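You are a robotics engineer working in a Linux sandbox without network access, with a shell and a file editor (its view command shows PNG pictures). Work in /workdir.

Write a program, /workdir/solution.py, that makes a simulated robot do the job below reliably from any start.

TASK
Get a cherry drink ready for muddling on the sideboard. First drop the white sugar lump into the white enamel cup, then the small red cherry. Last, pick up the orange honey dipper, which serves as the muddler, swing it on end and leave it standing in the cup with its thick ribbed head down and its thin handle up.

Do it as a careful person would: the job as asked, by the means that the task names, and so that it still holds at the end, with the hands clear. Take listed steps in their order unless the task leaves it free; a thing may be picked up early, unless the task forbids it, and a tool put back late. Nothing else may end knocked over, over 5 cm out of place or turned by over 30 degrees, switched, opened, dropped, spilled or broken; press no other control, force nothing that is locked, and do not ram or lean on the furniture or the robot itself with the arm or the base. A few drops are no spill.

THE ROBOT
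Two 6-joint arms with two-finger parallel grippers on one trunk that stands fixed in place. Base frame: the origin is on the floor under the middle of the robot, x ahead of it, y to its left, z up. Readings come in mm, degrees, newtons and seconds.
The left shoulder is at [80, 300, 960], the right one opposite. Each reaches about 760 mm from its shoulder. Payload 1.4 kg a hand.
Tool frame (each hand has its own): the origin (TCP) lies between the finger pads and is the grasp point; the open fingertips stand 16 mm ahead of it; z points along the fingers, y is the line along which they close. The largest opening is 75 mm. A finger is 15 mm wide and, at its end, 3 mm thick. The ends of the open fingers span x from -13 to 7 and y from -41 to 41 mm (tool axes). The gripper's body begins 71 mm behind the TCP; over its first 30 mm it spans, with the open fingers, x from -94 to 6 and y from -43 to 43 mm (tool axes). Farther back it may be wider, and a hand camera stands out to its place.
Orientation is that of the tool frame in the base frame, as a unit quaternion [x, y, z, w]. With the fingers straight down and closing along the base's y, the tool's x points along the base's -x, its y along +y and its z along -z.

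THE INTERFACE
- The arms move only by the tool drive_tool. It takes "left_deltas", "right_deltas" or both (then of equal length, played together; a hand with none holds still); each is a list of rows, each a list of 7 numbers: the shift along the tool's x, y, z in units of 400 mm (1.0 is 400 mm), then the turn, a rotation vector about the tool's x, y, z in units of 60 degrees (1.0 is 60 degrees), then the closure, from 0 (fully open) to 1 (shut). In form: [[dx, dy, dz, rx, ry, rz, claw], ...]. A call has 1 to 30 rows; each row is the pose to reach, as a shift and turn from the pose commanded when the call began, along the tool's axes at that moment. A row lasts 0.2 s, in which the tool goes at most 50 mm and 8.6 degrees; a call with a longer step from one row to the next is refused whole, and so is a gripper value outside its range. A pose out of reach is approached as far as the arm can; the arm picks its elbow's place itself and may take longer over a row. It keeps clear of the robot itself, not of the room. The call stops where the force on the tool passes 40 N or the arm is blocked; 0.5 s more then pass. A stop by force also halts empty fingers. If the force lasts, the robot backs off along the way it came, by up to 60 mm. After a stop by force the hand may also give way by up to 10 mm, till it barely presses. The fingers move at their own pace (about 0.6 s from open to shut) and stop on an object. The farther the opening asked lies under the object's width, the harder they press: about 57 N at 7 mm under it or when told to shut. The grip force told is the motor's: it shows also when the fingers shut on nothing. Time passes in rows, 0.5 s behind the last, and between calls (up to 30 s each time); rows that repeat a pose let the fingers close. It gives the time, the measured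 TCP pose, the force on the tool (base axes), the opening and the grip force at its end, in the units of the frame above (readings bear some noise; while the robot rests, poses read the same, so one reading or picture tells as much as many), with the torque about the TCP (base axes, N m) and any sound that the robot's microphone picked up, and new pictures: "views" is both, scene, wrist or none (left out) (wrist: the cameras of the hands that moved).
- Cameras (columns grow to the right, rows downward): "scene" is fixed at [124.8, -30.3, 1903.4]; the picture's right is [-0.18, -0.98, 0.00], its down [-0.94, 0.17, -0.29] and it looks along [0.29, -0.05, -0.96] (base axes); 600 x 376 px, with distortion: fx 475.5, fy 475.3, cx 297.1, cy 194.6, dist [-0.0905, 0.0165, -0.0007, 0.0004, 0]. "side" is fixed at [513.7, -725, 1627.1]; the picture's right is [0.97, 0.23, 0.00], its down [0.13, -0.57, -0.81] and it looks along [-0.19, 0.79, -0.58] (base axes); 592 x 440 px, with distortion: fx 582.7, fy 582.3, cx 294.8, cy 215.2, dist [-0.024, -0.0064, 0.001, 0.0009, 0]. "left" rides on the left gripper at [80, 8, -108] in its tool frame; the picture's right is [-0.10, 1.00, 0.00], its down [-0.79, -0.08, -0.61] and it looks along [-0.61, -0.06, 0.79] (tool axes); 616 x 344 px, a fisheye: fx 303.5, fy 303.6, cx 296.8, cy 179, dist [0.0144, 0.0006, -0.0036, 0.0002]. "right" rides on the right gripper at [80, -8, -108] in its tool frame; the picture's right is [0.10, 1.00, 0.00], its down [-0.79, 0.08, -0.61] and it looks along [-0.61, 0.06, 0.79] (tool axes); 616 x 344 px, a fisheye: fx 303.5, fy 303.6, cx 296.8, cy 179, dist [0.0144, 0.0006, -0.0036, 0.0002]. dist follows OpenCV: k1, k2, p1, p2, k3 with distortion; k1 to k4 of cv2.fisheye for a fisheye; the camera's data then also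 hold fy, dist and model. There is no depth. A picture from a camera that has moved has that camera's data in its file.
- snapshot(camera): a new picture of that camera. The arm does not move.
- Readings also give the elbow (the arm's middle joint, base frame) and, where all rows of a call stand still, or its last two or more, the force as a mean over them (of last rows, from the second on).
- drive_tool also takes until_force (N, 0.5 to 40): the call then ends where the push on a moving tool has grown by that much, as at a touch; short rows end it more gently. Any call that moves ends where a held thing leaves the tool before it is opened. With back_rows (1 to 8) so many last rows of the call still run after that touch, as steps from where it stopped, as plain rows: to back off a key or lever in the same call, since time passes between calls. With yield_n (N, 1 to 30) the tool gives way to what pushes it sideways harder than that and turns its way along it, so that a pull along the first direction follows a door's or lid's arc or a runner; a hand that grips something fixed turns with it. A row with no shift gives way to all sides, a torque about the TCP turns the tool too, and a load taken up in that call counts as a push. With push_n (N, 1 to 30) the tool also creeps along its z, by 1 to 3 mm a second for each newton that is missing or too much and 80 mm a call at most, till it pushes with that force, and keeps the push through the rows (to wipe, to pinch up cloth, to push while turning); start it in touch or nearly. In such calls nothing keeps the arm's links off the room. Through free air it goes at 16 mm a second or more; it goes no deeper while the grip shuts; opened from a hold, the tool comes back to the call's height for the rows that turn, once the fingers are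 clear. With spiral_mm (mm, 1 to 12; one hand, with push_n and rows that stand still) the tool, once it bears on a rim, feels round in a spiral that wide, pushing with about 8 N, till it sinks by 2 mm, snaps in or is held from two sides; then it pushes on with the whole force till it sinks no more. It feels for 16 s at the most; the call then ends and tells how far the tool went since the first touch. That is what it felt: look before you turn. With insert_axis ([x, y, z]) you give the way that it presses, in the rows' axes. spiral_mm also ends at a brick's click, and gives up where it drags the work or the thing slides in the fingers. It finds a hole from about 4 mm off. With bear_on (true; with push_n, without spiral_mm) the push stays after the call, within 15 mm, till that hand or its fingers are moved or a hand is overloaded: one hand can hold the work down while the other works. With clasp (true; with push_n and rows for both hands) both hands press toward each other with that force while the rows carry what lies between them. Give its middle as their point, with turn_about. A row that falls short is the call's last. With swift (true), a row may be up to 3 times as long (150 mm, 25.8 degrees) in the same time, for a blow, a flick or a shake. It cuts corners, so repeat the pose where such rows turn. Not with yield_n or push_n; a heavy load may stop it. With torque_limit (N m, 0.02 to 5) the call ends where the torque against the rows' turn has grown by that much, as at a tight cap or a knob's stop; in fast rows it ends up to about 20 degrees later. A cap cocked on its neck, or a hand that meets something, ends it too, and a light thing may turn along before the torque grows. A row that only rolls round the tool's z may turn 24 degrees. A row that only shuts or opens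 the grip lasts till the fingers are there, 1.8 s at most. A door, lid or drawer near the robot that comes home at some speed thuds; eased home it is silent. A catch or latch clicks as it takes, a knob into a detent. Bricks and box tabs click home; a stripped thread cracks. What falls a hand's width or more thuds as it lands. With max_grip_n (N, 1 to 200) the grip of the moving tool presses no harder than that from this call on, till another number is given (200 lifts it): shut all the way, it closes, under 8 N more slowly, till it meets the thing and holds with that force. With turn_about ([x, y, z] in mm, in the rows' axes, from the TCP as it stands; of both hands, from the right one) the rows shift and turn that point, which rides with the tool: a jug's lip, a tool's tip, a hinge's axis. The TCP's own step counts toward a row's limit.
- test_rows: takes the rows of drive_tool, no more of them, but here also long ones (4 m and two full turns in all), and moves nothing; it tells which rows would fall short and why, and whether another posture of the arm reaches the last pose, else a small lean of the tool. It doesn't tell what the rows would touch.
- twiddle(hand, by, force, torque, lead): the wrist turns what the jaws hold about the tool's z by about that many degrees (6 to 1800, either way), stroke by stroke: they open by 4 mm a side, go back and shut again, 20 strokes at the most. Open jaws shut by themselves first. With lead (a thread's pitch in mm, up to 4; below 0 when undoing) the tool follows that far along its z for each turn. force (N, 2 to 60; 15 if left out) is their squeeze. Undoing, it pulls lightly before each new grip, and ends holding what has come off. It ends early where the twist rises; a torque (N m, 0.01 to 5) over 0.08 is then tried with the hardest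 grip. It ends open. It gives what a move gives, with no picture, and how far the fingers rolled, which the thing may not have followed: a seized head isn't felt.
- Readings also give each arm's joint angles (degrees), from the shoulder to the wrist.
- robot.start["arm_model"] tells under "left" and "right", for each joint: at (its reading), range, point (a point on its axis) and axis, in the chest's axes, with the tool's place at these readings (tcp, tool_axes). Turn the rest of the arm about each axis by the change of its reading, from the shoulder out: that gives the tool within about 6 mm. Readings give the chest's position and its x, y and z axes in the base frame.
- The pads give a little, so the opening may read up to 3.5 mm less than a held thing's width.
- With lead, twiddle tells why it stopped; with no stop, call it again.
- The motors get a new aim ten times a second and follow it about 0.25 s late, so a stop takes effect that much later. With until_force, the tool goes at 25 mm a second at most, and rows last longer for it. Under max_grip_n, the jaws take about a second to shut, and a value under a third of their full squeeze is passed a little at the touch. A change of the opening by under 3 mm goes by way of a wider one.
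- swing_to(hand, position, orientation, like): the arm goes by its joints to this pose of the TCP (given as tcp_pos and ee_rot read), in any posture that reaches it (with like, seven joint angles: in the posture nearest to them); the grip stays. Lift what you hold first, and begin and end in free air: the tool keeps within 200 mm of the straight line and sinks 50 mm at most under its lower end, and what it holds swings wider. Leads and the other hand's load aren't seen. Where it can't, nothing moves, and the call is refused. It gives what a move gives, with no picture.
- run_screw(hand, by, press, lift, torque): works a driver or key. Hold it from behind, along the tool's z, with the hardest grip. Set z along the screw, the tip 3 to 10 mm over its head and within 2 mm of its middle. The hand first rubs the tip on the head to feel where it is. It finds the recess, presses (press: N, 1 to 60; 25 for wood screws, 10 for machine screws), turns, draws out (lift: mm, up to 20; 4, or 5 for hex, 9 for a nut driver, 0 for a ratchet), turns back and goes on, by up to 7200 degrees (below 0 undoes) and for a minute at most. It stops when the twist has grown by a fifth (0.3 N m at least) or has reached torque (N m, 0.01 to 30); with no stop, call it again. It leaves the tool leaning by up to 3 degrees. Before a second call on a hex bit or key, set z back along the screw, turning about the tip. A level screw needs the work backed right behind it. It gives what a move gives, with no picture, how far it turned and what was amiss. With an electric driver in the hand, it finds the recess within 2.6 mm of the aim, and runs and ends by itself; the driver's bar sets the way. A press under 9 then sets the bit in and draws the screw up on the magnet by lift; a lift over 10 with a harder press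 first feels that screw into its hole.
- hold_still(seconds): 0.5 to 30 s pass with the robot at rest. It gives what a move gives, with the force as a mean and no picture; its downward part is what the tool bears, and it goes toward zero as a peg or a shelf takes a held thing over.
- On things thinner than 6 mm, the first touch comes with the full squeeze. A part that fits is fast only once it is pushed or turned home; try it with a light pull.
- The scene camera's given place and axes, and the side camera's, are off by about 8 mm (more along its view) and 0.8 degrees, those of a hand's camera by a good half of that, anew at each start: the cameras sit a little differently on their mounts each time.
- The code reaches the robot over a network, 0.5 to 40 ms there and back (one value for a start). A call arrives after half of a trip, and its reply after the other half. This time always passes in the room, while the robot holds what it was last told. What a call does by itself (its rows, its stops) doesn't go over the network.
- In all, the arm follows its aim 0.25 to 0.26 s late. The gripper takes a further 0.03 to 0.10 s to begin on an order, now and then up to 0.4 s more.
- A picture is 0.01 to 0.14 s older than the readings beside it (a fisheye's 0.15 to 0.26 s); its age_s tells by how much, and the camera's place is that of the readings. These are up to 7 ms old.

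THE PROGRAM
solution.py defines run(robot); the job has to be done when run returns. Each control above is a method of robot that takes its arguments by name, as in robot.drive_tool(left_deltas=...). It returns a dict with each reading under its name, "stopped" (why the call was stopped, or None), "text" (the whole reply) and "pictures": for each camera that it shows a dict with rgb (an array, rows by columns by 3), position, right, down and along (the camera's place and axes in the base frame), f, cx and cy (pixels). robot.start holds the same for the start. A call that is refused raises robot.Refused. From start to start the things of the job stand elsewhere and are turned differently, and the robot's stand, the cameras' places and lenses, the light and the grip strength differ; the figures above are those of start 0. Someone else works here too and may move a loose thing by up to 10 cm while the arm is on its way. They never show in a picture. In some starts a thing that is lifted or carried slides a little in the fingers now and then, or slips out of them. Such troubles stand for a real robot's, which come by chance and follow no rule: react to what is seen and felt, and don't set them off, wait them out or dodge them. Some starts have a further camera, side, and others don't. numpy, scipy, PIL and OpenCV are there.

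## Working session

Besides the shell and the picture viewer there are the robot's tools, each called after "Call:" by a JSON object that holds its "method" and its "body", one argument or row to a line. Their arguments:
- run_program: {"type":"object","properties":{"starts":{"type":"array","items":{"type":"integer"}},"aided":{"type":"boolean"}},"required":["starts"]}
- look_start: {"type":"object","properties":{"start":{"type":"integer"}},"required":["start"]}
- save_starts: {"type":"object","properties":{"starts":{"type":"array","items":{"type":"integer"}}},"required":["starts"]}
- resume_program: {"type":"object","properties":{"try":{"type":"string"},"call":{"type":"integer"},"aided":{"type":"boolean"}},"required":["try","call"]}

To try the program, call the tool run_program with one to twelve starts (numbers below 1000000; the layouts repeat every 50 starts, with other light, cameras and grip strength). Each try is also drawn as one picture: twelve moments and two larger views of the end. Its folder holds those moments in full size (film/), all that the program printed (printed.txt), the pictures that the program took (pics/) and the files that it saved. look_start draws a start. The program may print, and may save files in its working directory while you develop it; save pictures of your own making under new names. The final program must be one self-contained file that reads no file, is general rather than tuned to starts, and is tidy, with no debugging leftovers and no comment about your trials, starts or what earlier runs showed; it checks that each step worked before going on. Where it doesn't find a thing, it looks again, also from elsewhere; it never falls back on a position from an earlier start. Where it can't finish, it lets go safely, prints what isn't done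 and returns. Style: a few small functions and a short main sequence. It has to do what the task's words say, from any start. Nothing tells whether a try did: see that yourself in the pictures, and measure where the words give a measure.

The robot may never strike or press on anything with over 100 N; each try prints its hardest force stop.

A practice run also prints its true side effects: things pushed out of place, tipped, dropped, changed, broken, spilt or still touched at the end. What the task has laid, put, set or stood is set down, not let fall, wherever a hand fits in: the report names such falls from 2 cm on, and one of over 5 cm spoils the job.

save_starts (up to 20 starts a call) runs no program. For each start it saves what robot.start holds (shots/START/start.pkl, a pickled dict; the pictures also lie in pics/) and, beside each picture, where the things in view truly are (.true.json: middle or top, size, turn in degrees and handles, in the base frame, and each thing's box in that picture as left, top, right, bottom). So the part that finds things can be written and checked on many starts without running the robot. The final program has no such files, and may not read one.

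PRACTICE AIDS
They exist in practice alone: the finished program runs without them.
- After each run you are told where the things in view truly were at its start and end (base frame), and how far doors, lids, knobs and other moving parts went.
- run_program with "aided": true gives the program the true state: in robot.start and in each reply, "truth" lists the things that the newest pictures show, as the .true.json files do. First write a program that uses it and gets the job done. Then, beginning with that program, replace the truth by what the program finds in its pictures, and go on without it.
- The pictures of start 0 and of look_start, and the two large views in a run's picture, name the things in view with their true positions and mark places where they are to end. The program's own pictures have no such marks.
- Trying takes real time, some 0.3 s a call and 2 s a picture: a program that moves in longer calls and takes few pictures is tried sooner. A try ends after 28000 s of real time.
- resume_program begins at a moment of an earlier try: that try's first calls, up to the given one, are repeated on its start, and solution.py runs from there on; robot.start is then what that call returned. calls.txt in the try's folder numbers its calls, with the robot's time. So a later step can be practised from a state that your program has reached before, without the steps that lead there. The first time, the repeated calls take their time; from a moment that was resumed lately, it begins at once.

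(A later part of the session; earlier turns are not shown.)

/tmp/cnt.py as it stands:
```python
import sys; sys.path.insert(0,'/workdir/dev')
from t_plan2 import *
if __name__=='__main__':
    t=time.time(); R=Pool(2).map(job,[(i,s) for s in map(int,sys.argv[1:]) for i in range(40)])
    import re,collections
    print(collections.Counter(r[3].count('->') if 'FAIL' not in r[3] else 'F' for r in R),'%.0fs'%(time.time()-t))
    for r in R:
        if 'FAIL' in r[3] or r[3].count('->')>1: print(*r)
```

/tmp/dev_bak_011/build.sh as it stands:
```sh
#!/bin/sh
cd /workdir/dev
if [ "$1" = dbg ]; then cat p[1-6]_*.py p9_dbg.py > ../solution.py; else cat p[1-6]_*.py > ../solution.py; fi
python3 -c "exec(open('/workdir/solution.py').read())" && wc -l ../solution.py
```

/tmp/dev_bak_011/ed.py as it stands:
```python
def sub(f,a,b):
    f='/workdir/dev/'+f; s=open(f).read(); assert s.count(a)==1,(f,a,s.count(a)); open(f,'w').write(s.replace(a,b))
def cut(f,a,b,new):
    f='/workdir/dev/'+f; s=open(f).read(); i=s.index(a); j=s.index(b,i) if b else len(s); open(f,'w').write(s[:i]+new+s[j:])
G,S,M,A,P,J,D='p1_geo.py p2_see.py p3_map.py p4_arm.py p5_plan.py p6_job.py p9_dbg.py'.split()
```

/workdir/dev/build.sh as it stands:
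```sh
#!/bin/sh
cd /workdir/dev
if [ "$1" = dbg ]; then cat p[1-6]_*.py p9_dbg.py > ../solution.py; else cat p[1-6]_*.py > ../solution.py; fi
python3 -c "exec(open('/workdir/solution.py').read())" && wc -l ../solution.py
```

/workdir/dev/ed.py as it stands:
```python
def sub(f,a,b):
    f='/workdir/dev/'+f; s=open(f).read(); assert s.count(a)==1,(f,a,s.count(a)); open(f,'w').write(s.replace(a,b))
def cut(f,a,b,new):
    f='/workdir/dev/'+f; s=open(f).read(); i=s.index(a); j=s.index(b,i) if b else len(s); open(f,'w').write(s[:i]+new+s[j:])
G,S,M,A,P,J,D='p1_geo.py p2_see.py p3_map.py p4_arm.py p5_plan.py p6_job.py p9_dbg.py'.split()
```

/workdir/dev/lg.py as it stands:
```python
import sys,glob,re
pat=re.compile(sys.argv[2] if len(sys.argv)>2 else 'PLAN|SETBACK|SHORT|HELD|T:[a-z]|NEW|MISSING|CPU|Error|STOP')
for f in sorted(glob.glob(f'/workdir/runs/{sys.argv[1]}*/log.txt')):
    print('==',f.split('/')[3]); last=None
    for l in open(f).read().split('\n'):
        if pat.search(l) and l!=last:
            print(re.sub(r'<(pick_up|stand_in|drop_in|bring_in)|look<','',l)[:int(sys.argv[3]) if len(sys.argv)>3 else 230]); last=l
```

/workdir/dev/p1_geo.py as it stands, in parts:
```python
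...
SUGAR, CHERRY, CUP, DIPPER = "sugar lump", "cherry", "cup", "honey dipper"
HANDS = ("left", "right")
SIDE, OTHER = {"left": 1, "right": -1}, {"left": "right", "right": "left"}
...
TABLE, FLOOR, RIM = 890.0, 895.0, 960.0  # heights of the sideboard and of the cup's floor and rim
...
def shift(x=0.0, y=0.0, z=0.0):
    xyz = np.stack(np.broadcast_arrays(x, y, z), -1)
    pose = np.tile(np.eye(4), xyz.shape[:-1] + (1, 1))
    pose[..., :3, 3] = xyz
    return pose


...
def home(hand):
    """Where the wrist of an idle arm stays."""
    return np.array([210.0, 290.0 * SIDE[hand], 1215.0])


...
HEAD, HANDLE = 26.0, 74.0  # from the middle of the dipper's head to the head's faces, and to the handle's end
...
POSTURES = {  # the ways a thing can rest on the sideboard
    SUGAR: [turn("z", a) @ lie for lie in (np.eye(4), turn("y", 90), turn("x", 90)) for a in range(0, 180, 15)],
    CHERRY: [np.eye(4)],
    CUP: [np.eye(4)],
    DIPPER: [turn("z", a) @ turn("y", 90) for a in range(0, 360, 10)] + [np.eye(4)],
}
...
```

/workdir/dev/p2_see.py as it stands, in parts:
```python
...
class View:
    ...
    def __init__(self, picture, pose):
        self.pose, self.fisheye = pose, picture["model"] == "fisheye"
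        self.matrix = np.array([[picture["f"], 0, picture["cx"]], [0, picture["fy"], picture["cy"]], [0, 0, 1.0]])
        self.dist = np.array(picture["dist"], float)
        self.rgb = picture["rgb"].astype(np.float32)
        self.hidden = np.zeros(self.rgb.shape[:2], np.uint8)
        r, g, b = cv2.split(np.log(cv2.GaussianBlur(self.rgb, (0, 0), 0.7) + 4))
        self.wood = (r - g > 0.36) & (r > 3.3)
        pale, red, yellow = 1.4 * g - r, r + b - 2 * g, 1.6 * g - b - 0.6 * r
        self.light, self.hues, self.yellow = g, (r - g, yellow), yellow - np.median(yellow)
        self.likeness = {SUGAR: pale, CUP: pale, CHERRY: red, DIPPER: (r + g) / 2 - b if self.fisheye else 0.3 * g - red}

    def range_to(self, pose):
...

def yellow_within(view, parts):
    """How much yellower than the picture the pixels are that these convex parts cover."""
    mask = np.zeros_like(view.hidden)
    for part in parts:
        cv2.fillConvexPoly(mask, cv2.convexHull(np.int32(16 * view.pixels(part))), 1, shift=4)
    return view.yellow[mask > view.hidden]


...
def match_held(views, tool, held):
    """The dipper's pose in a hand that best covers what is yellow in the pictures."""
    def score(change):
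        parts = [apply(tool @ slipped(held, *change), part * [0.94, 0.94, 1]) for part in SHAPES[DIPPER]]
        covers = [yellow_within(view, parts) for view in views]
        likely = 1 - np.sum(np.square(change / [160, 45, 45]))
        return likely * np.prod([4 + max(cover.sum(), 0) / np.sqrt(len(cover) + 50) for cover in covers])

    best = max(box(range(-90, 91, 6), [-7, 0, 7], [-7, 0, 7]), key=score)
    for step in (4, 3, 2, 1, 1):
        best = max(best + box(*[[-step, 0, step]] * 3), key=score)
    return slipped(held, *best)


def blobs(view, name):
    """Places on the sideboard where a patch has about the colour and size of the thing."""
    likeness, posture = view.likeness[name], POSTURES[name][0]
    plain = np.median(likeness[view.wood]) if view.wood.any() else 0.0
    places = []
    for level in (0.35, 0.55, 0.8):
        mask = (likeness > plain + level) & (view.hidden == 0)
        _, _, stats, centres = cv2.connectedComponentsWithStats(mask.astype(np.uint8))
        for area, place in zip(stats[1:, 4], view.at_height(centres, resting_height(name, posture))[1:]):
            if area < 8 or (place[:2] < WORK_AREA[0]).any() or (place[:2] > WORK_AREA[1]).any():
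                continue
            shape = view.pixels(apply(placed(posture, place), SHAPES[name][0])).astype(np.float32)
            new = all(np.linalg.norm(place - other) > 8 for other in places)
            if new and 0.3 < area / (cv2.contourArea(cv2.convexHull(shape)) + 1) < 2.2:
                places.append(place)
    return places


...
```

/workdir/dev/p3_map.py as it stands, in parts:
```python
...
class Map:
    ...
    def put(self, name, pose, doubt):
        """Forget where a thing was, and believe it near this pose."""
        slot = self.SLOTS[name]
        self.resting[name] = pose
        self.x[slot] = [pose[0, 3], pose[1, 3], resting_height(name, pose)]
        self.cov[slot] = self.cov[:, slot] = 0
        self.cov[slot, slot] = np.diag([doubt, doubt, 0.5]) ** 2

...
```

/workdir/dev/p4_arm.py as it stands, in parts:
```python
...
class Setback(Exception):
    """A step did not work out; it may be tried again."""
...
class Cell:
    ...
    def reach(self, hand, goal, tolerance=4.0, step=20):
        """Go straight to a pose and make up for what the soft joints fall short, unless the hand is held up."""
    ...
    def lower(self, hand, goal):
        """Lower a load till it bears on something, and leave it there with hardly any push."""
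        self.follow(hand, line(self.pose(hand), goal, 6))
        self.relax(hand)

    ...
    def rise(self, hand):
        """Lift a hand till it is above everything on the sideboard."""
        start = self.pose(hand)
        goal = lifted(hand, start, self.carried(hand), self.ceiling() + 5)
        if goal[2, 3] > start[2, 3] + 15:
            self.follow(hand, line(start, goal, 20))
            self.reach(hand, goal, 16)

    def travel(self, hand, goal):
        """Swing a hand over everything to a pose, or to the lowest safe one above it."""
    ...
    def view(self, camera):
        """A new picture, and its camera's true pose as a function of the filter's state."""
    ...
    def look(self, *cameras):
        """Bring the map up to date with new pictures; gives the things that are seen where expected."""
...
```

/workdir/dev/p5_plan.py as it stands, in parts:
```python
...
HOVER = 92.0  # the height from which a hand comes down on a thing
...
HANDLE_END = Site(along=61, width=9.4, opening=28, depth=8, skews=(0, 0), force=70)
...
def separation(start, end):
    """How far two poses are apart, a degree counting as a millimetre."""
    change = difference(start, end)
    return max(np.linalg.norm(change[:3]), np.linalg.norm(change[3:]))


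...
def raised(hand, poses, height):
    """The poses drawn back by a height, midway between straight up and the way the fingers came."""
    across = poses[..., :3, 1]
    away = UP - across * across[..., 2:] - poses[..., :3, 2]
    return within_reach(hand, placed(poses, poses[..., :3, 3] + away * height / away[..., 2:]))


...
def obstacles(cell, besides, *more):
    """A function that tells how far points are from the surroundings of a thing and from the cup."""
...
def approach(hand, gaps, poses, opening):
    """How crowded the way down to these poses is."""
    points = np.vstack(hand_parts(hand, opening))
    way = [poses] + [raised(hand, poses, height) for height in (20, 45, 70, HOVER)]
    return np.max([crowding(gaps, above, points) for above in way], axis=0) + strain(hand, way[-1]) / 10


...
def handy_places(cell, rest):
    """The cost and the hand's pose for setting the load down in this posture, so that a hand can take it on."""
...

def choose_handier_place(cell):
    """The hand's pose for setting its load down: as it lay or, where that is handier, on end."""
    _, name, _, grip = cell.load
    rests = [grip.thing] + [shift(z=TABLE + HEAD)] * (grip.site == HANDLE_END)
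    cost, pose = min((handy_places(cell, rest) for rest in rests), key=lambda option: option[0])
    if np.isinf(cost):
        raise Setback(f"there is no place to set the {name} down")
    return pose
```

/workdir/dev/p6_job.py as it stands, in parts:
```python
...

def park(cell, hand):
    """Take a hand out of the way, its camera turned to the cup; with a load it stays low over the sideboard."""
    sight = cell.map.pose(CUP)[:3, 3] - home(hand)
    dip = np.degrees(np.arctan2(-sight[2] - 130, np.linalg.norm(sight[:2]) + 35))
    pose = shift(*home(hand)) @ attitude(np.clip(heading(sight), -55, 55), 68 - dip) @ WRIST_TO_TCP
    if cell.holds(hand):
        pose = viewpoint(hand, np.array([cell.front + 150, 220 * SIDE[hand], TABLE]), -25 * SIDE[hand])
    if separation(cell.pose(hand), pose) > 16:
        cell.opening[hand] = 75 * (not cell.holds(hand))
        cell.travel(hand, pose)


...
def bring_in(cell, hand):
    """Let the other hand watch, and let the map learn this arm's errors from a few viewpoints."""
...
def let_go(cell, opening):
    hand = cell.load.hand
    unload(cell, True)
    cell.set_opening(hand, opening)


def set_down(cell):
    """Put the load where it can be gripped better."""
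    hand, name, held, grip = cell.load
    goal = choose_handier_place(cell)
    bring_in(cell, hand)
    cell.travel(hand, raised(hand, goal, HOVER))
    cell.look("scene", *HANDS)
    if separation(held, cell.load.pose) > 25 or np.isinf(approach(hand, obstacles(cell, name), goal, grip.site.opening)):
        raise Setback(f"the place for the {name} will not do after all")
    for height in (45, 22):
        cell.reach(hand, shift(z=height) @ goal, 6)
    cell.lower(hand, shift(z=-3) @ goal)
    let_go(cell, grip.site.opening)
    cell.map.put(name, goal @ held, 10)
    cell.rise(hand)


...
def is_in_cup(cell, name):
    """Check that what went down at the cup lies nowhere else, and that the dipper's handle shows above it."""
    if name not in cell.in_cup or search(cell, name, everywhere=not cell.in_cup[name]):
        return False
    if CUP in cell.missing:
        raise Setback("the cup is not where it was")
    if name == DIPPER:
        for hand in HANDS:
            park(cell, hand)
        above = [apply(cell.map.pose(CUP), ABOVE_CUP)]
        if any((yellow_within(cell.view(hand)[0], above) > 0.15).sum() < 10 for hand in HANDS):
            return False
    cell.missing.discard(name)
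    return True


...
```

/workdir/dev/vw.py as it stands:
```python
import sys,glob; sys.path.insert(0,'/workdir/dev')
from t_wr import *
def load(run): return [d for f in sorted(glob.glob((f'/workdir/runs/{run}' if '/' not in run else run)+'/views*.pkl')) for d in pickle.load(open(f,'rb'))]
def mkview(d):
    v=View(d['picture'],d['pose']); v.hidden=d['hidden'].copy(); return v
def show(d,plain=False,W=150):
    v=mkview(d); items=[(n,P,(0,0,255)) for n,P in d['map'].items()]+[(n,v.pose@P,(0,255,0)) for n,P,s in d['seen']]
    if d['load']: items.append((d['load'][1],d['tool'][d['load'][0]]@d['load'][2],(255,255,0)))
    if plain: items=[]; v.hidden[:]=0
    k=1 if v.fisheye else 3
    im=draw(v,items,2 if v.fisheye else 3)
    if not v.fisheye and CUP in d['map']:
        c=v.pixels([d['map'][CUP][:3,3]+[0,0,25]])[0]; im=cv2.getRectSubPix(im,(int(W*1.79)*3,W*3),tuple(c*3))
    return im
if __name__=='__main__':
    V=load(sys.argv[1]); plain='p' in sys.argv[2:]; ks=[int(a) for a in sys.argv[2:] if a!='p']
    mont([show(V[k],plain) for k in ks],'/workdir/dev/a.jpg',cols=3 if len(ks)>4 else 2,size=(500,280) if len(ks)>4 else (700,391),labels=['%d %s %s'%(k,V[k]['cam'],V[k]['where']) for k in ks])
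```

```bash
cd /workdir && python3 - <<'E'
import sys; sys.path.insert(0,'/workdir/dev')
from ed import *
sub(S,"""        pale, red, yellow = 1.4 * g - r, r + b - 2 * g, 1.6 * g - b - 0.6 * r
        self.light, self.hues, self.yellow = g, (r - g, yellow), yellow - np.median(yellow)
        self.likeness = {SUGAR: pale, CUP: pale, CHERRY: red, DIPPER: (r + g) / 2 - b if self.fisheye else 0.3 * g - red}
""","""        pale, red, orange = 1.4 * g - r, r + b - 2 * g, (r + g) / 2 - b
        self.light, self.hues = g, (r - g, 1.6 * g - b - 0.6 * r)
        self.likeness = {SUGAR: pale, CUP: pale, CHERRY: red, DIPPER: orange if self.fisheye else 0.3 * g - red}
        self.orange = np.clip(self.above_wood(orange) - 0.2, -0.15, 0.6)

    def above_wood(self, image):
        return image - (np.median(image[self.wood]) if self.wood.any() else 0)
""")
sub(S,'''def yellow_within(view, parts):
    """How much yellower than the picture the pixels are that these convex parts cover."""''','''def orange_within(view, parts):
    """How orange the pixels are that these convex parts cover; wood and wall are below 0."""''')
sub(S,"return view.yellow[mask > view.hidden]","return view.orange[mask > view.hidden]")
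sub(S,"that best covers what is yellow in","that best covers what is orange in")
sub(S,"covers = [yellow_within(","covers = [orange_within(")
sub(S,"""    likeness, posture = view.likeness[name], POSTURES[name][0]
    plain = np.median(likeness[view.wood]) if view.wood.any() else 0.0
""","""    likeness, posture = view.above_wood(view.likeness[name]), POSTURES[name][0]
""")
sub(S,"mask = (likeness > plain + level)","mask = (likeness > level)")
sub(J,"(yellow_within(cell.view(hand)[0], above) > 0.15)","(orange_within(cell.view(hand)[0], above) > 0)")
sub(J,'''def park(cell, hand):
    """Take a hand out of the way, its camera turned to the cup; with a load it stays low over the sideboard."""
    sight = cell.map.pose(CUP)[:3, 3] - home(hand)
''','''def park(cell, hand, watched=None):
    """Take a hand out of the way, to watch a pose or the cup; with a load it stays low over the sideboard."""
    sight = (cell.map.pose(CUP) if watched is None else watched)[:3, 3] - home(hand)
''')
sub(J,'''def set_down(cell):
    """Put the load where it can be gripped better."""
    hand, name, held, grip = cell.load
    goal = choose_handier_place(cell)
    bring_in(cell, hand)
    cell.travel(hand, raised(hand, goal, HOVER))
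    cell.look("scene", *HANDS)
    if separation(held, cell.load.pose) > 25 or np.isinf(approach(hand, obstacles(cell, name), goal, grip.site.opening)):
        raise Setback(f"the place for the {name} will not do after all")
    for height in (45, 22):
        cell.reach(hand, shift(z=height) @ goal, 6)
    cell.lower(hand, shift(z=-3) @ goal)
    let_go(cell, grip.site.opening)
    cell.map.put(name, goal @ held, 10)
    cell.rise(hand)
''','''def carry_to_place(cell):
    """Take the load over a handier place or, failing that, its old one. Gives the hand's pose and the load's there."""
    hand, name, _, grip = cell.load
    for _ in range(3):
        held, (cost, goal) = cell.load.pose, best_place(cell)
        if np.isinf(cost):
            break
        park(cell, OTHER[hand], shift(z=30) @ goal)
        cell.travel(hand, raised(hand, goal, HOVER))
        cell.look("scene", *HANDS)
        clear = np.isfinite(approach(hand, obstacles(cell, name), goal, grip.site.opening))
        if clear and separation(held, cell.load.pose) < 25:
            return goal, goal @ held
    cell.travel(hand, raised(hand, grip.pose, HOVER))
    return grip.pose, grip.thing


def set_down(cell):
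    hand, name, _, grip = cell.load
    goal, rest = carry_to_place(cell)
    for height in (45, 22):
        cell.reach(hand, shift(z=height) @ goal, 6)
    cell.lower(hand, shift(z=-3) @ goal)
    let_go(cell, grip.site.opening)
    cell.map.put(name, rest, 10)
    cell.rise(hand)
''')
sub(P,'''def choose_handier_place(cell):
    """The hand's pose for setting its load down: as it lay or, where that is handier, on end."""
    _, name, _, grip = cell.load
    rests = [grip.thing] + [shift(z=TABLE + HEAD)] * (grip.site == HANDLE_END)
    cost, pose = min((handy_places(cell, rest) for rest in rests), key=lambda option: option[0])
    if np.isinf(cost):
        raise Setback(f"there is no place to set the {name} down")
    return pose
''','''def best_place(cell):
    """The cost and the hand's pose for setting its load down: as it lay or, where that is handier, on end."""
    rests = [cell.load.grip.thing] + [shift(z=TABLE + HEAD)] * (cell.load.grip.site == HANDLE_END)
    return min((handy_places(cell, rest) for rest in rests), key=lambda option: option[0])
''')
E
grep -n "choose_handier_place\|yellow_within\|\.yellow" dev/*.py /tmp/cnt.py | cut -c1-110; sh dev/build.sh dbg; python3 dev/lg.py 030 'SHORT|SETBACK st|STOP' 10 >/dev/null; grep -B1 SHORT runs/030*/log.txt | grep -v "SHORT\|^--" | cut -c10-170
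```

```text
dev/t_cup.py:9:            v=mkview(d); y=np.sort(yellow_within(v,[apply(d['map'][CUP],ABOVE_CUP)]))[::-1]
dev/t_held2.py:22:        cov=[yellow_within(v,[apply(T@d['load'][2],p*[.94,.94,1]) for p in SHAPES[DIPPER]]) 
dev/t_plan.py:28:                P=choose_handier_place(c); c.map.put(n,P@c.load.pose,1); c.load=None; out.app
1472 ../solution.py
start101/log.txt-#101 t104 rise<pick_up l n6 at (698 164 999) err (2.0 -0.2 -16.8 0.3 1.4 0.2) lead (-1 -0 11) el26 low 86.1 F (13 -2 1) w 19.7 8.3  
start102/log.txt-#195 t188 lower<stand_in r n7 at (509 -12 1003) err (1.4 1.9 18.7 3.0 -0.4 0.0) lead (-0 0 -25) el48 low 23.3 F (8 -1 7) w 9.2 51.4  
start106/log.txt-#60 t61 reach<take_hold<pick_up r n3 at (586 -10 974) err (1.9 -0.3 19.7 0.7 -1.8 -0.5) lead (2 -1 -6) el45 low 69.7 F (-4 -2 1) w 52.3 0.0  
start108/log.txt-#221 t214 lower<stand_in l n7 at (604 -2 997) err (4.3 -0.6 17.4 -0.8 -2.0 0.4) lead (-4 -1 -16) el73 low 22.2 F (-1 1 3) w 9.1 50.0  
start109/log.txt-#71 t71 reach<drop_in l n2 at (588 -112 971) err (-0.9 0.2 -18.9 0.7 1.1 -0.2) lead (1 -1 12) el30 low 54.3 F (9 -7 2) w 26.2 15.6  
start109/log.txt-#190 t198 rise<pick_up r n6 at (674 -88 997) err (0.1 -0.0 -23.9 -1.2 2.2 -0.0) lead (0 -2 17) el25 low 81.3 F (3 2 -2) w 27.1 36.8  
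start114/log.txt-#257 t258 reach<stand_in r n1 at (628 -2 1042) err (1.6 -0.3 -18.1 -0.8 1.9 -0.2) lead (0 -3 16) el44 low 67.1 F (11 8 2) w 9.3 54.9  
start115/log.txt-#214 t212 lower<stand_in r n7 at (542 42 995) err (3.4 2.4 15.9 1.1 -1.3 0.1) lead (1 -2 -16) el78 low 20.6 F (1 2 2) w 9.0 52.4  
```

```bash
cd /workdir && sed -i 's/P=choose_handier_place(c)/P=best_place(c)[1]/' dev/t_plan.py && sed -i 's/yellow_within/orange_within/' dev/t_held2.py && python3 dev/mock.py 5 2>&1 | tail -3
```

```text
5 OK  14s sug in r13 z957; che in r9 z967; set z913 t90; hon in r13 z896 t1 | 
```

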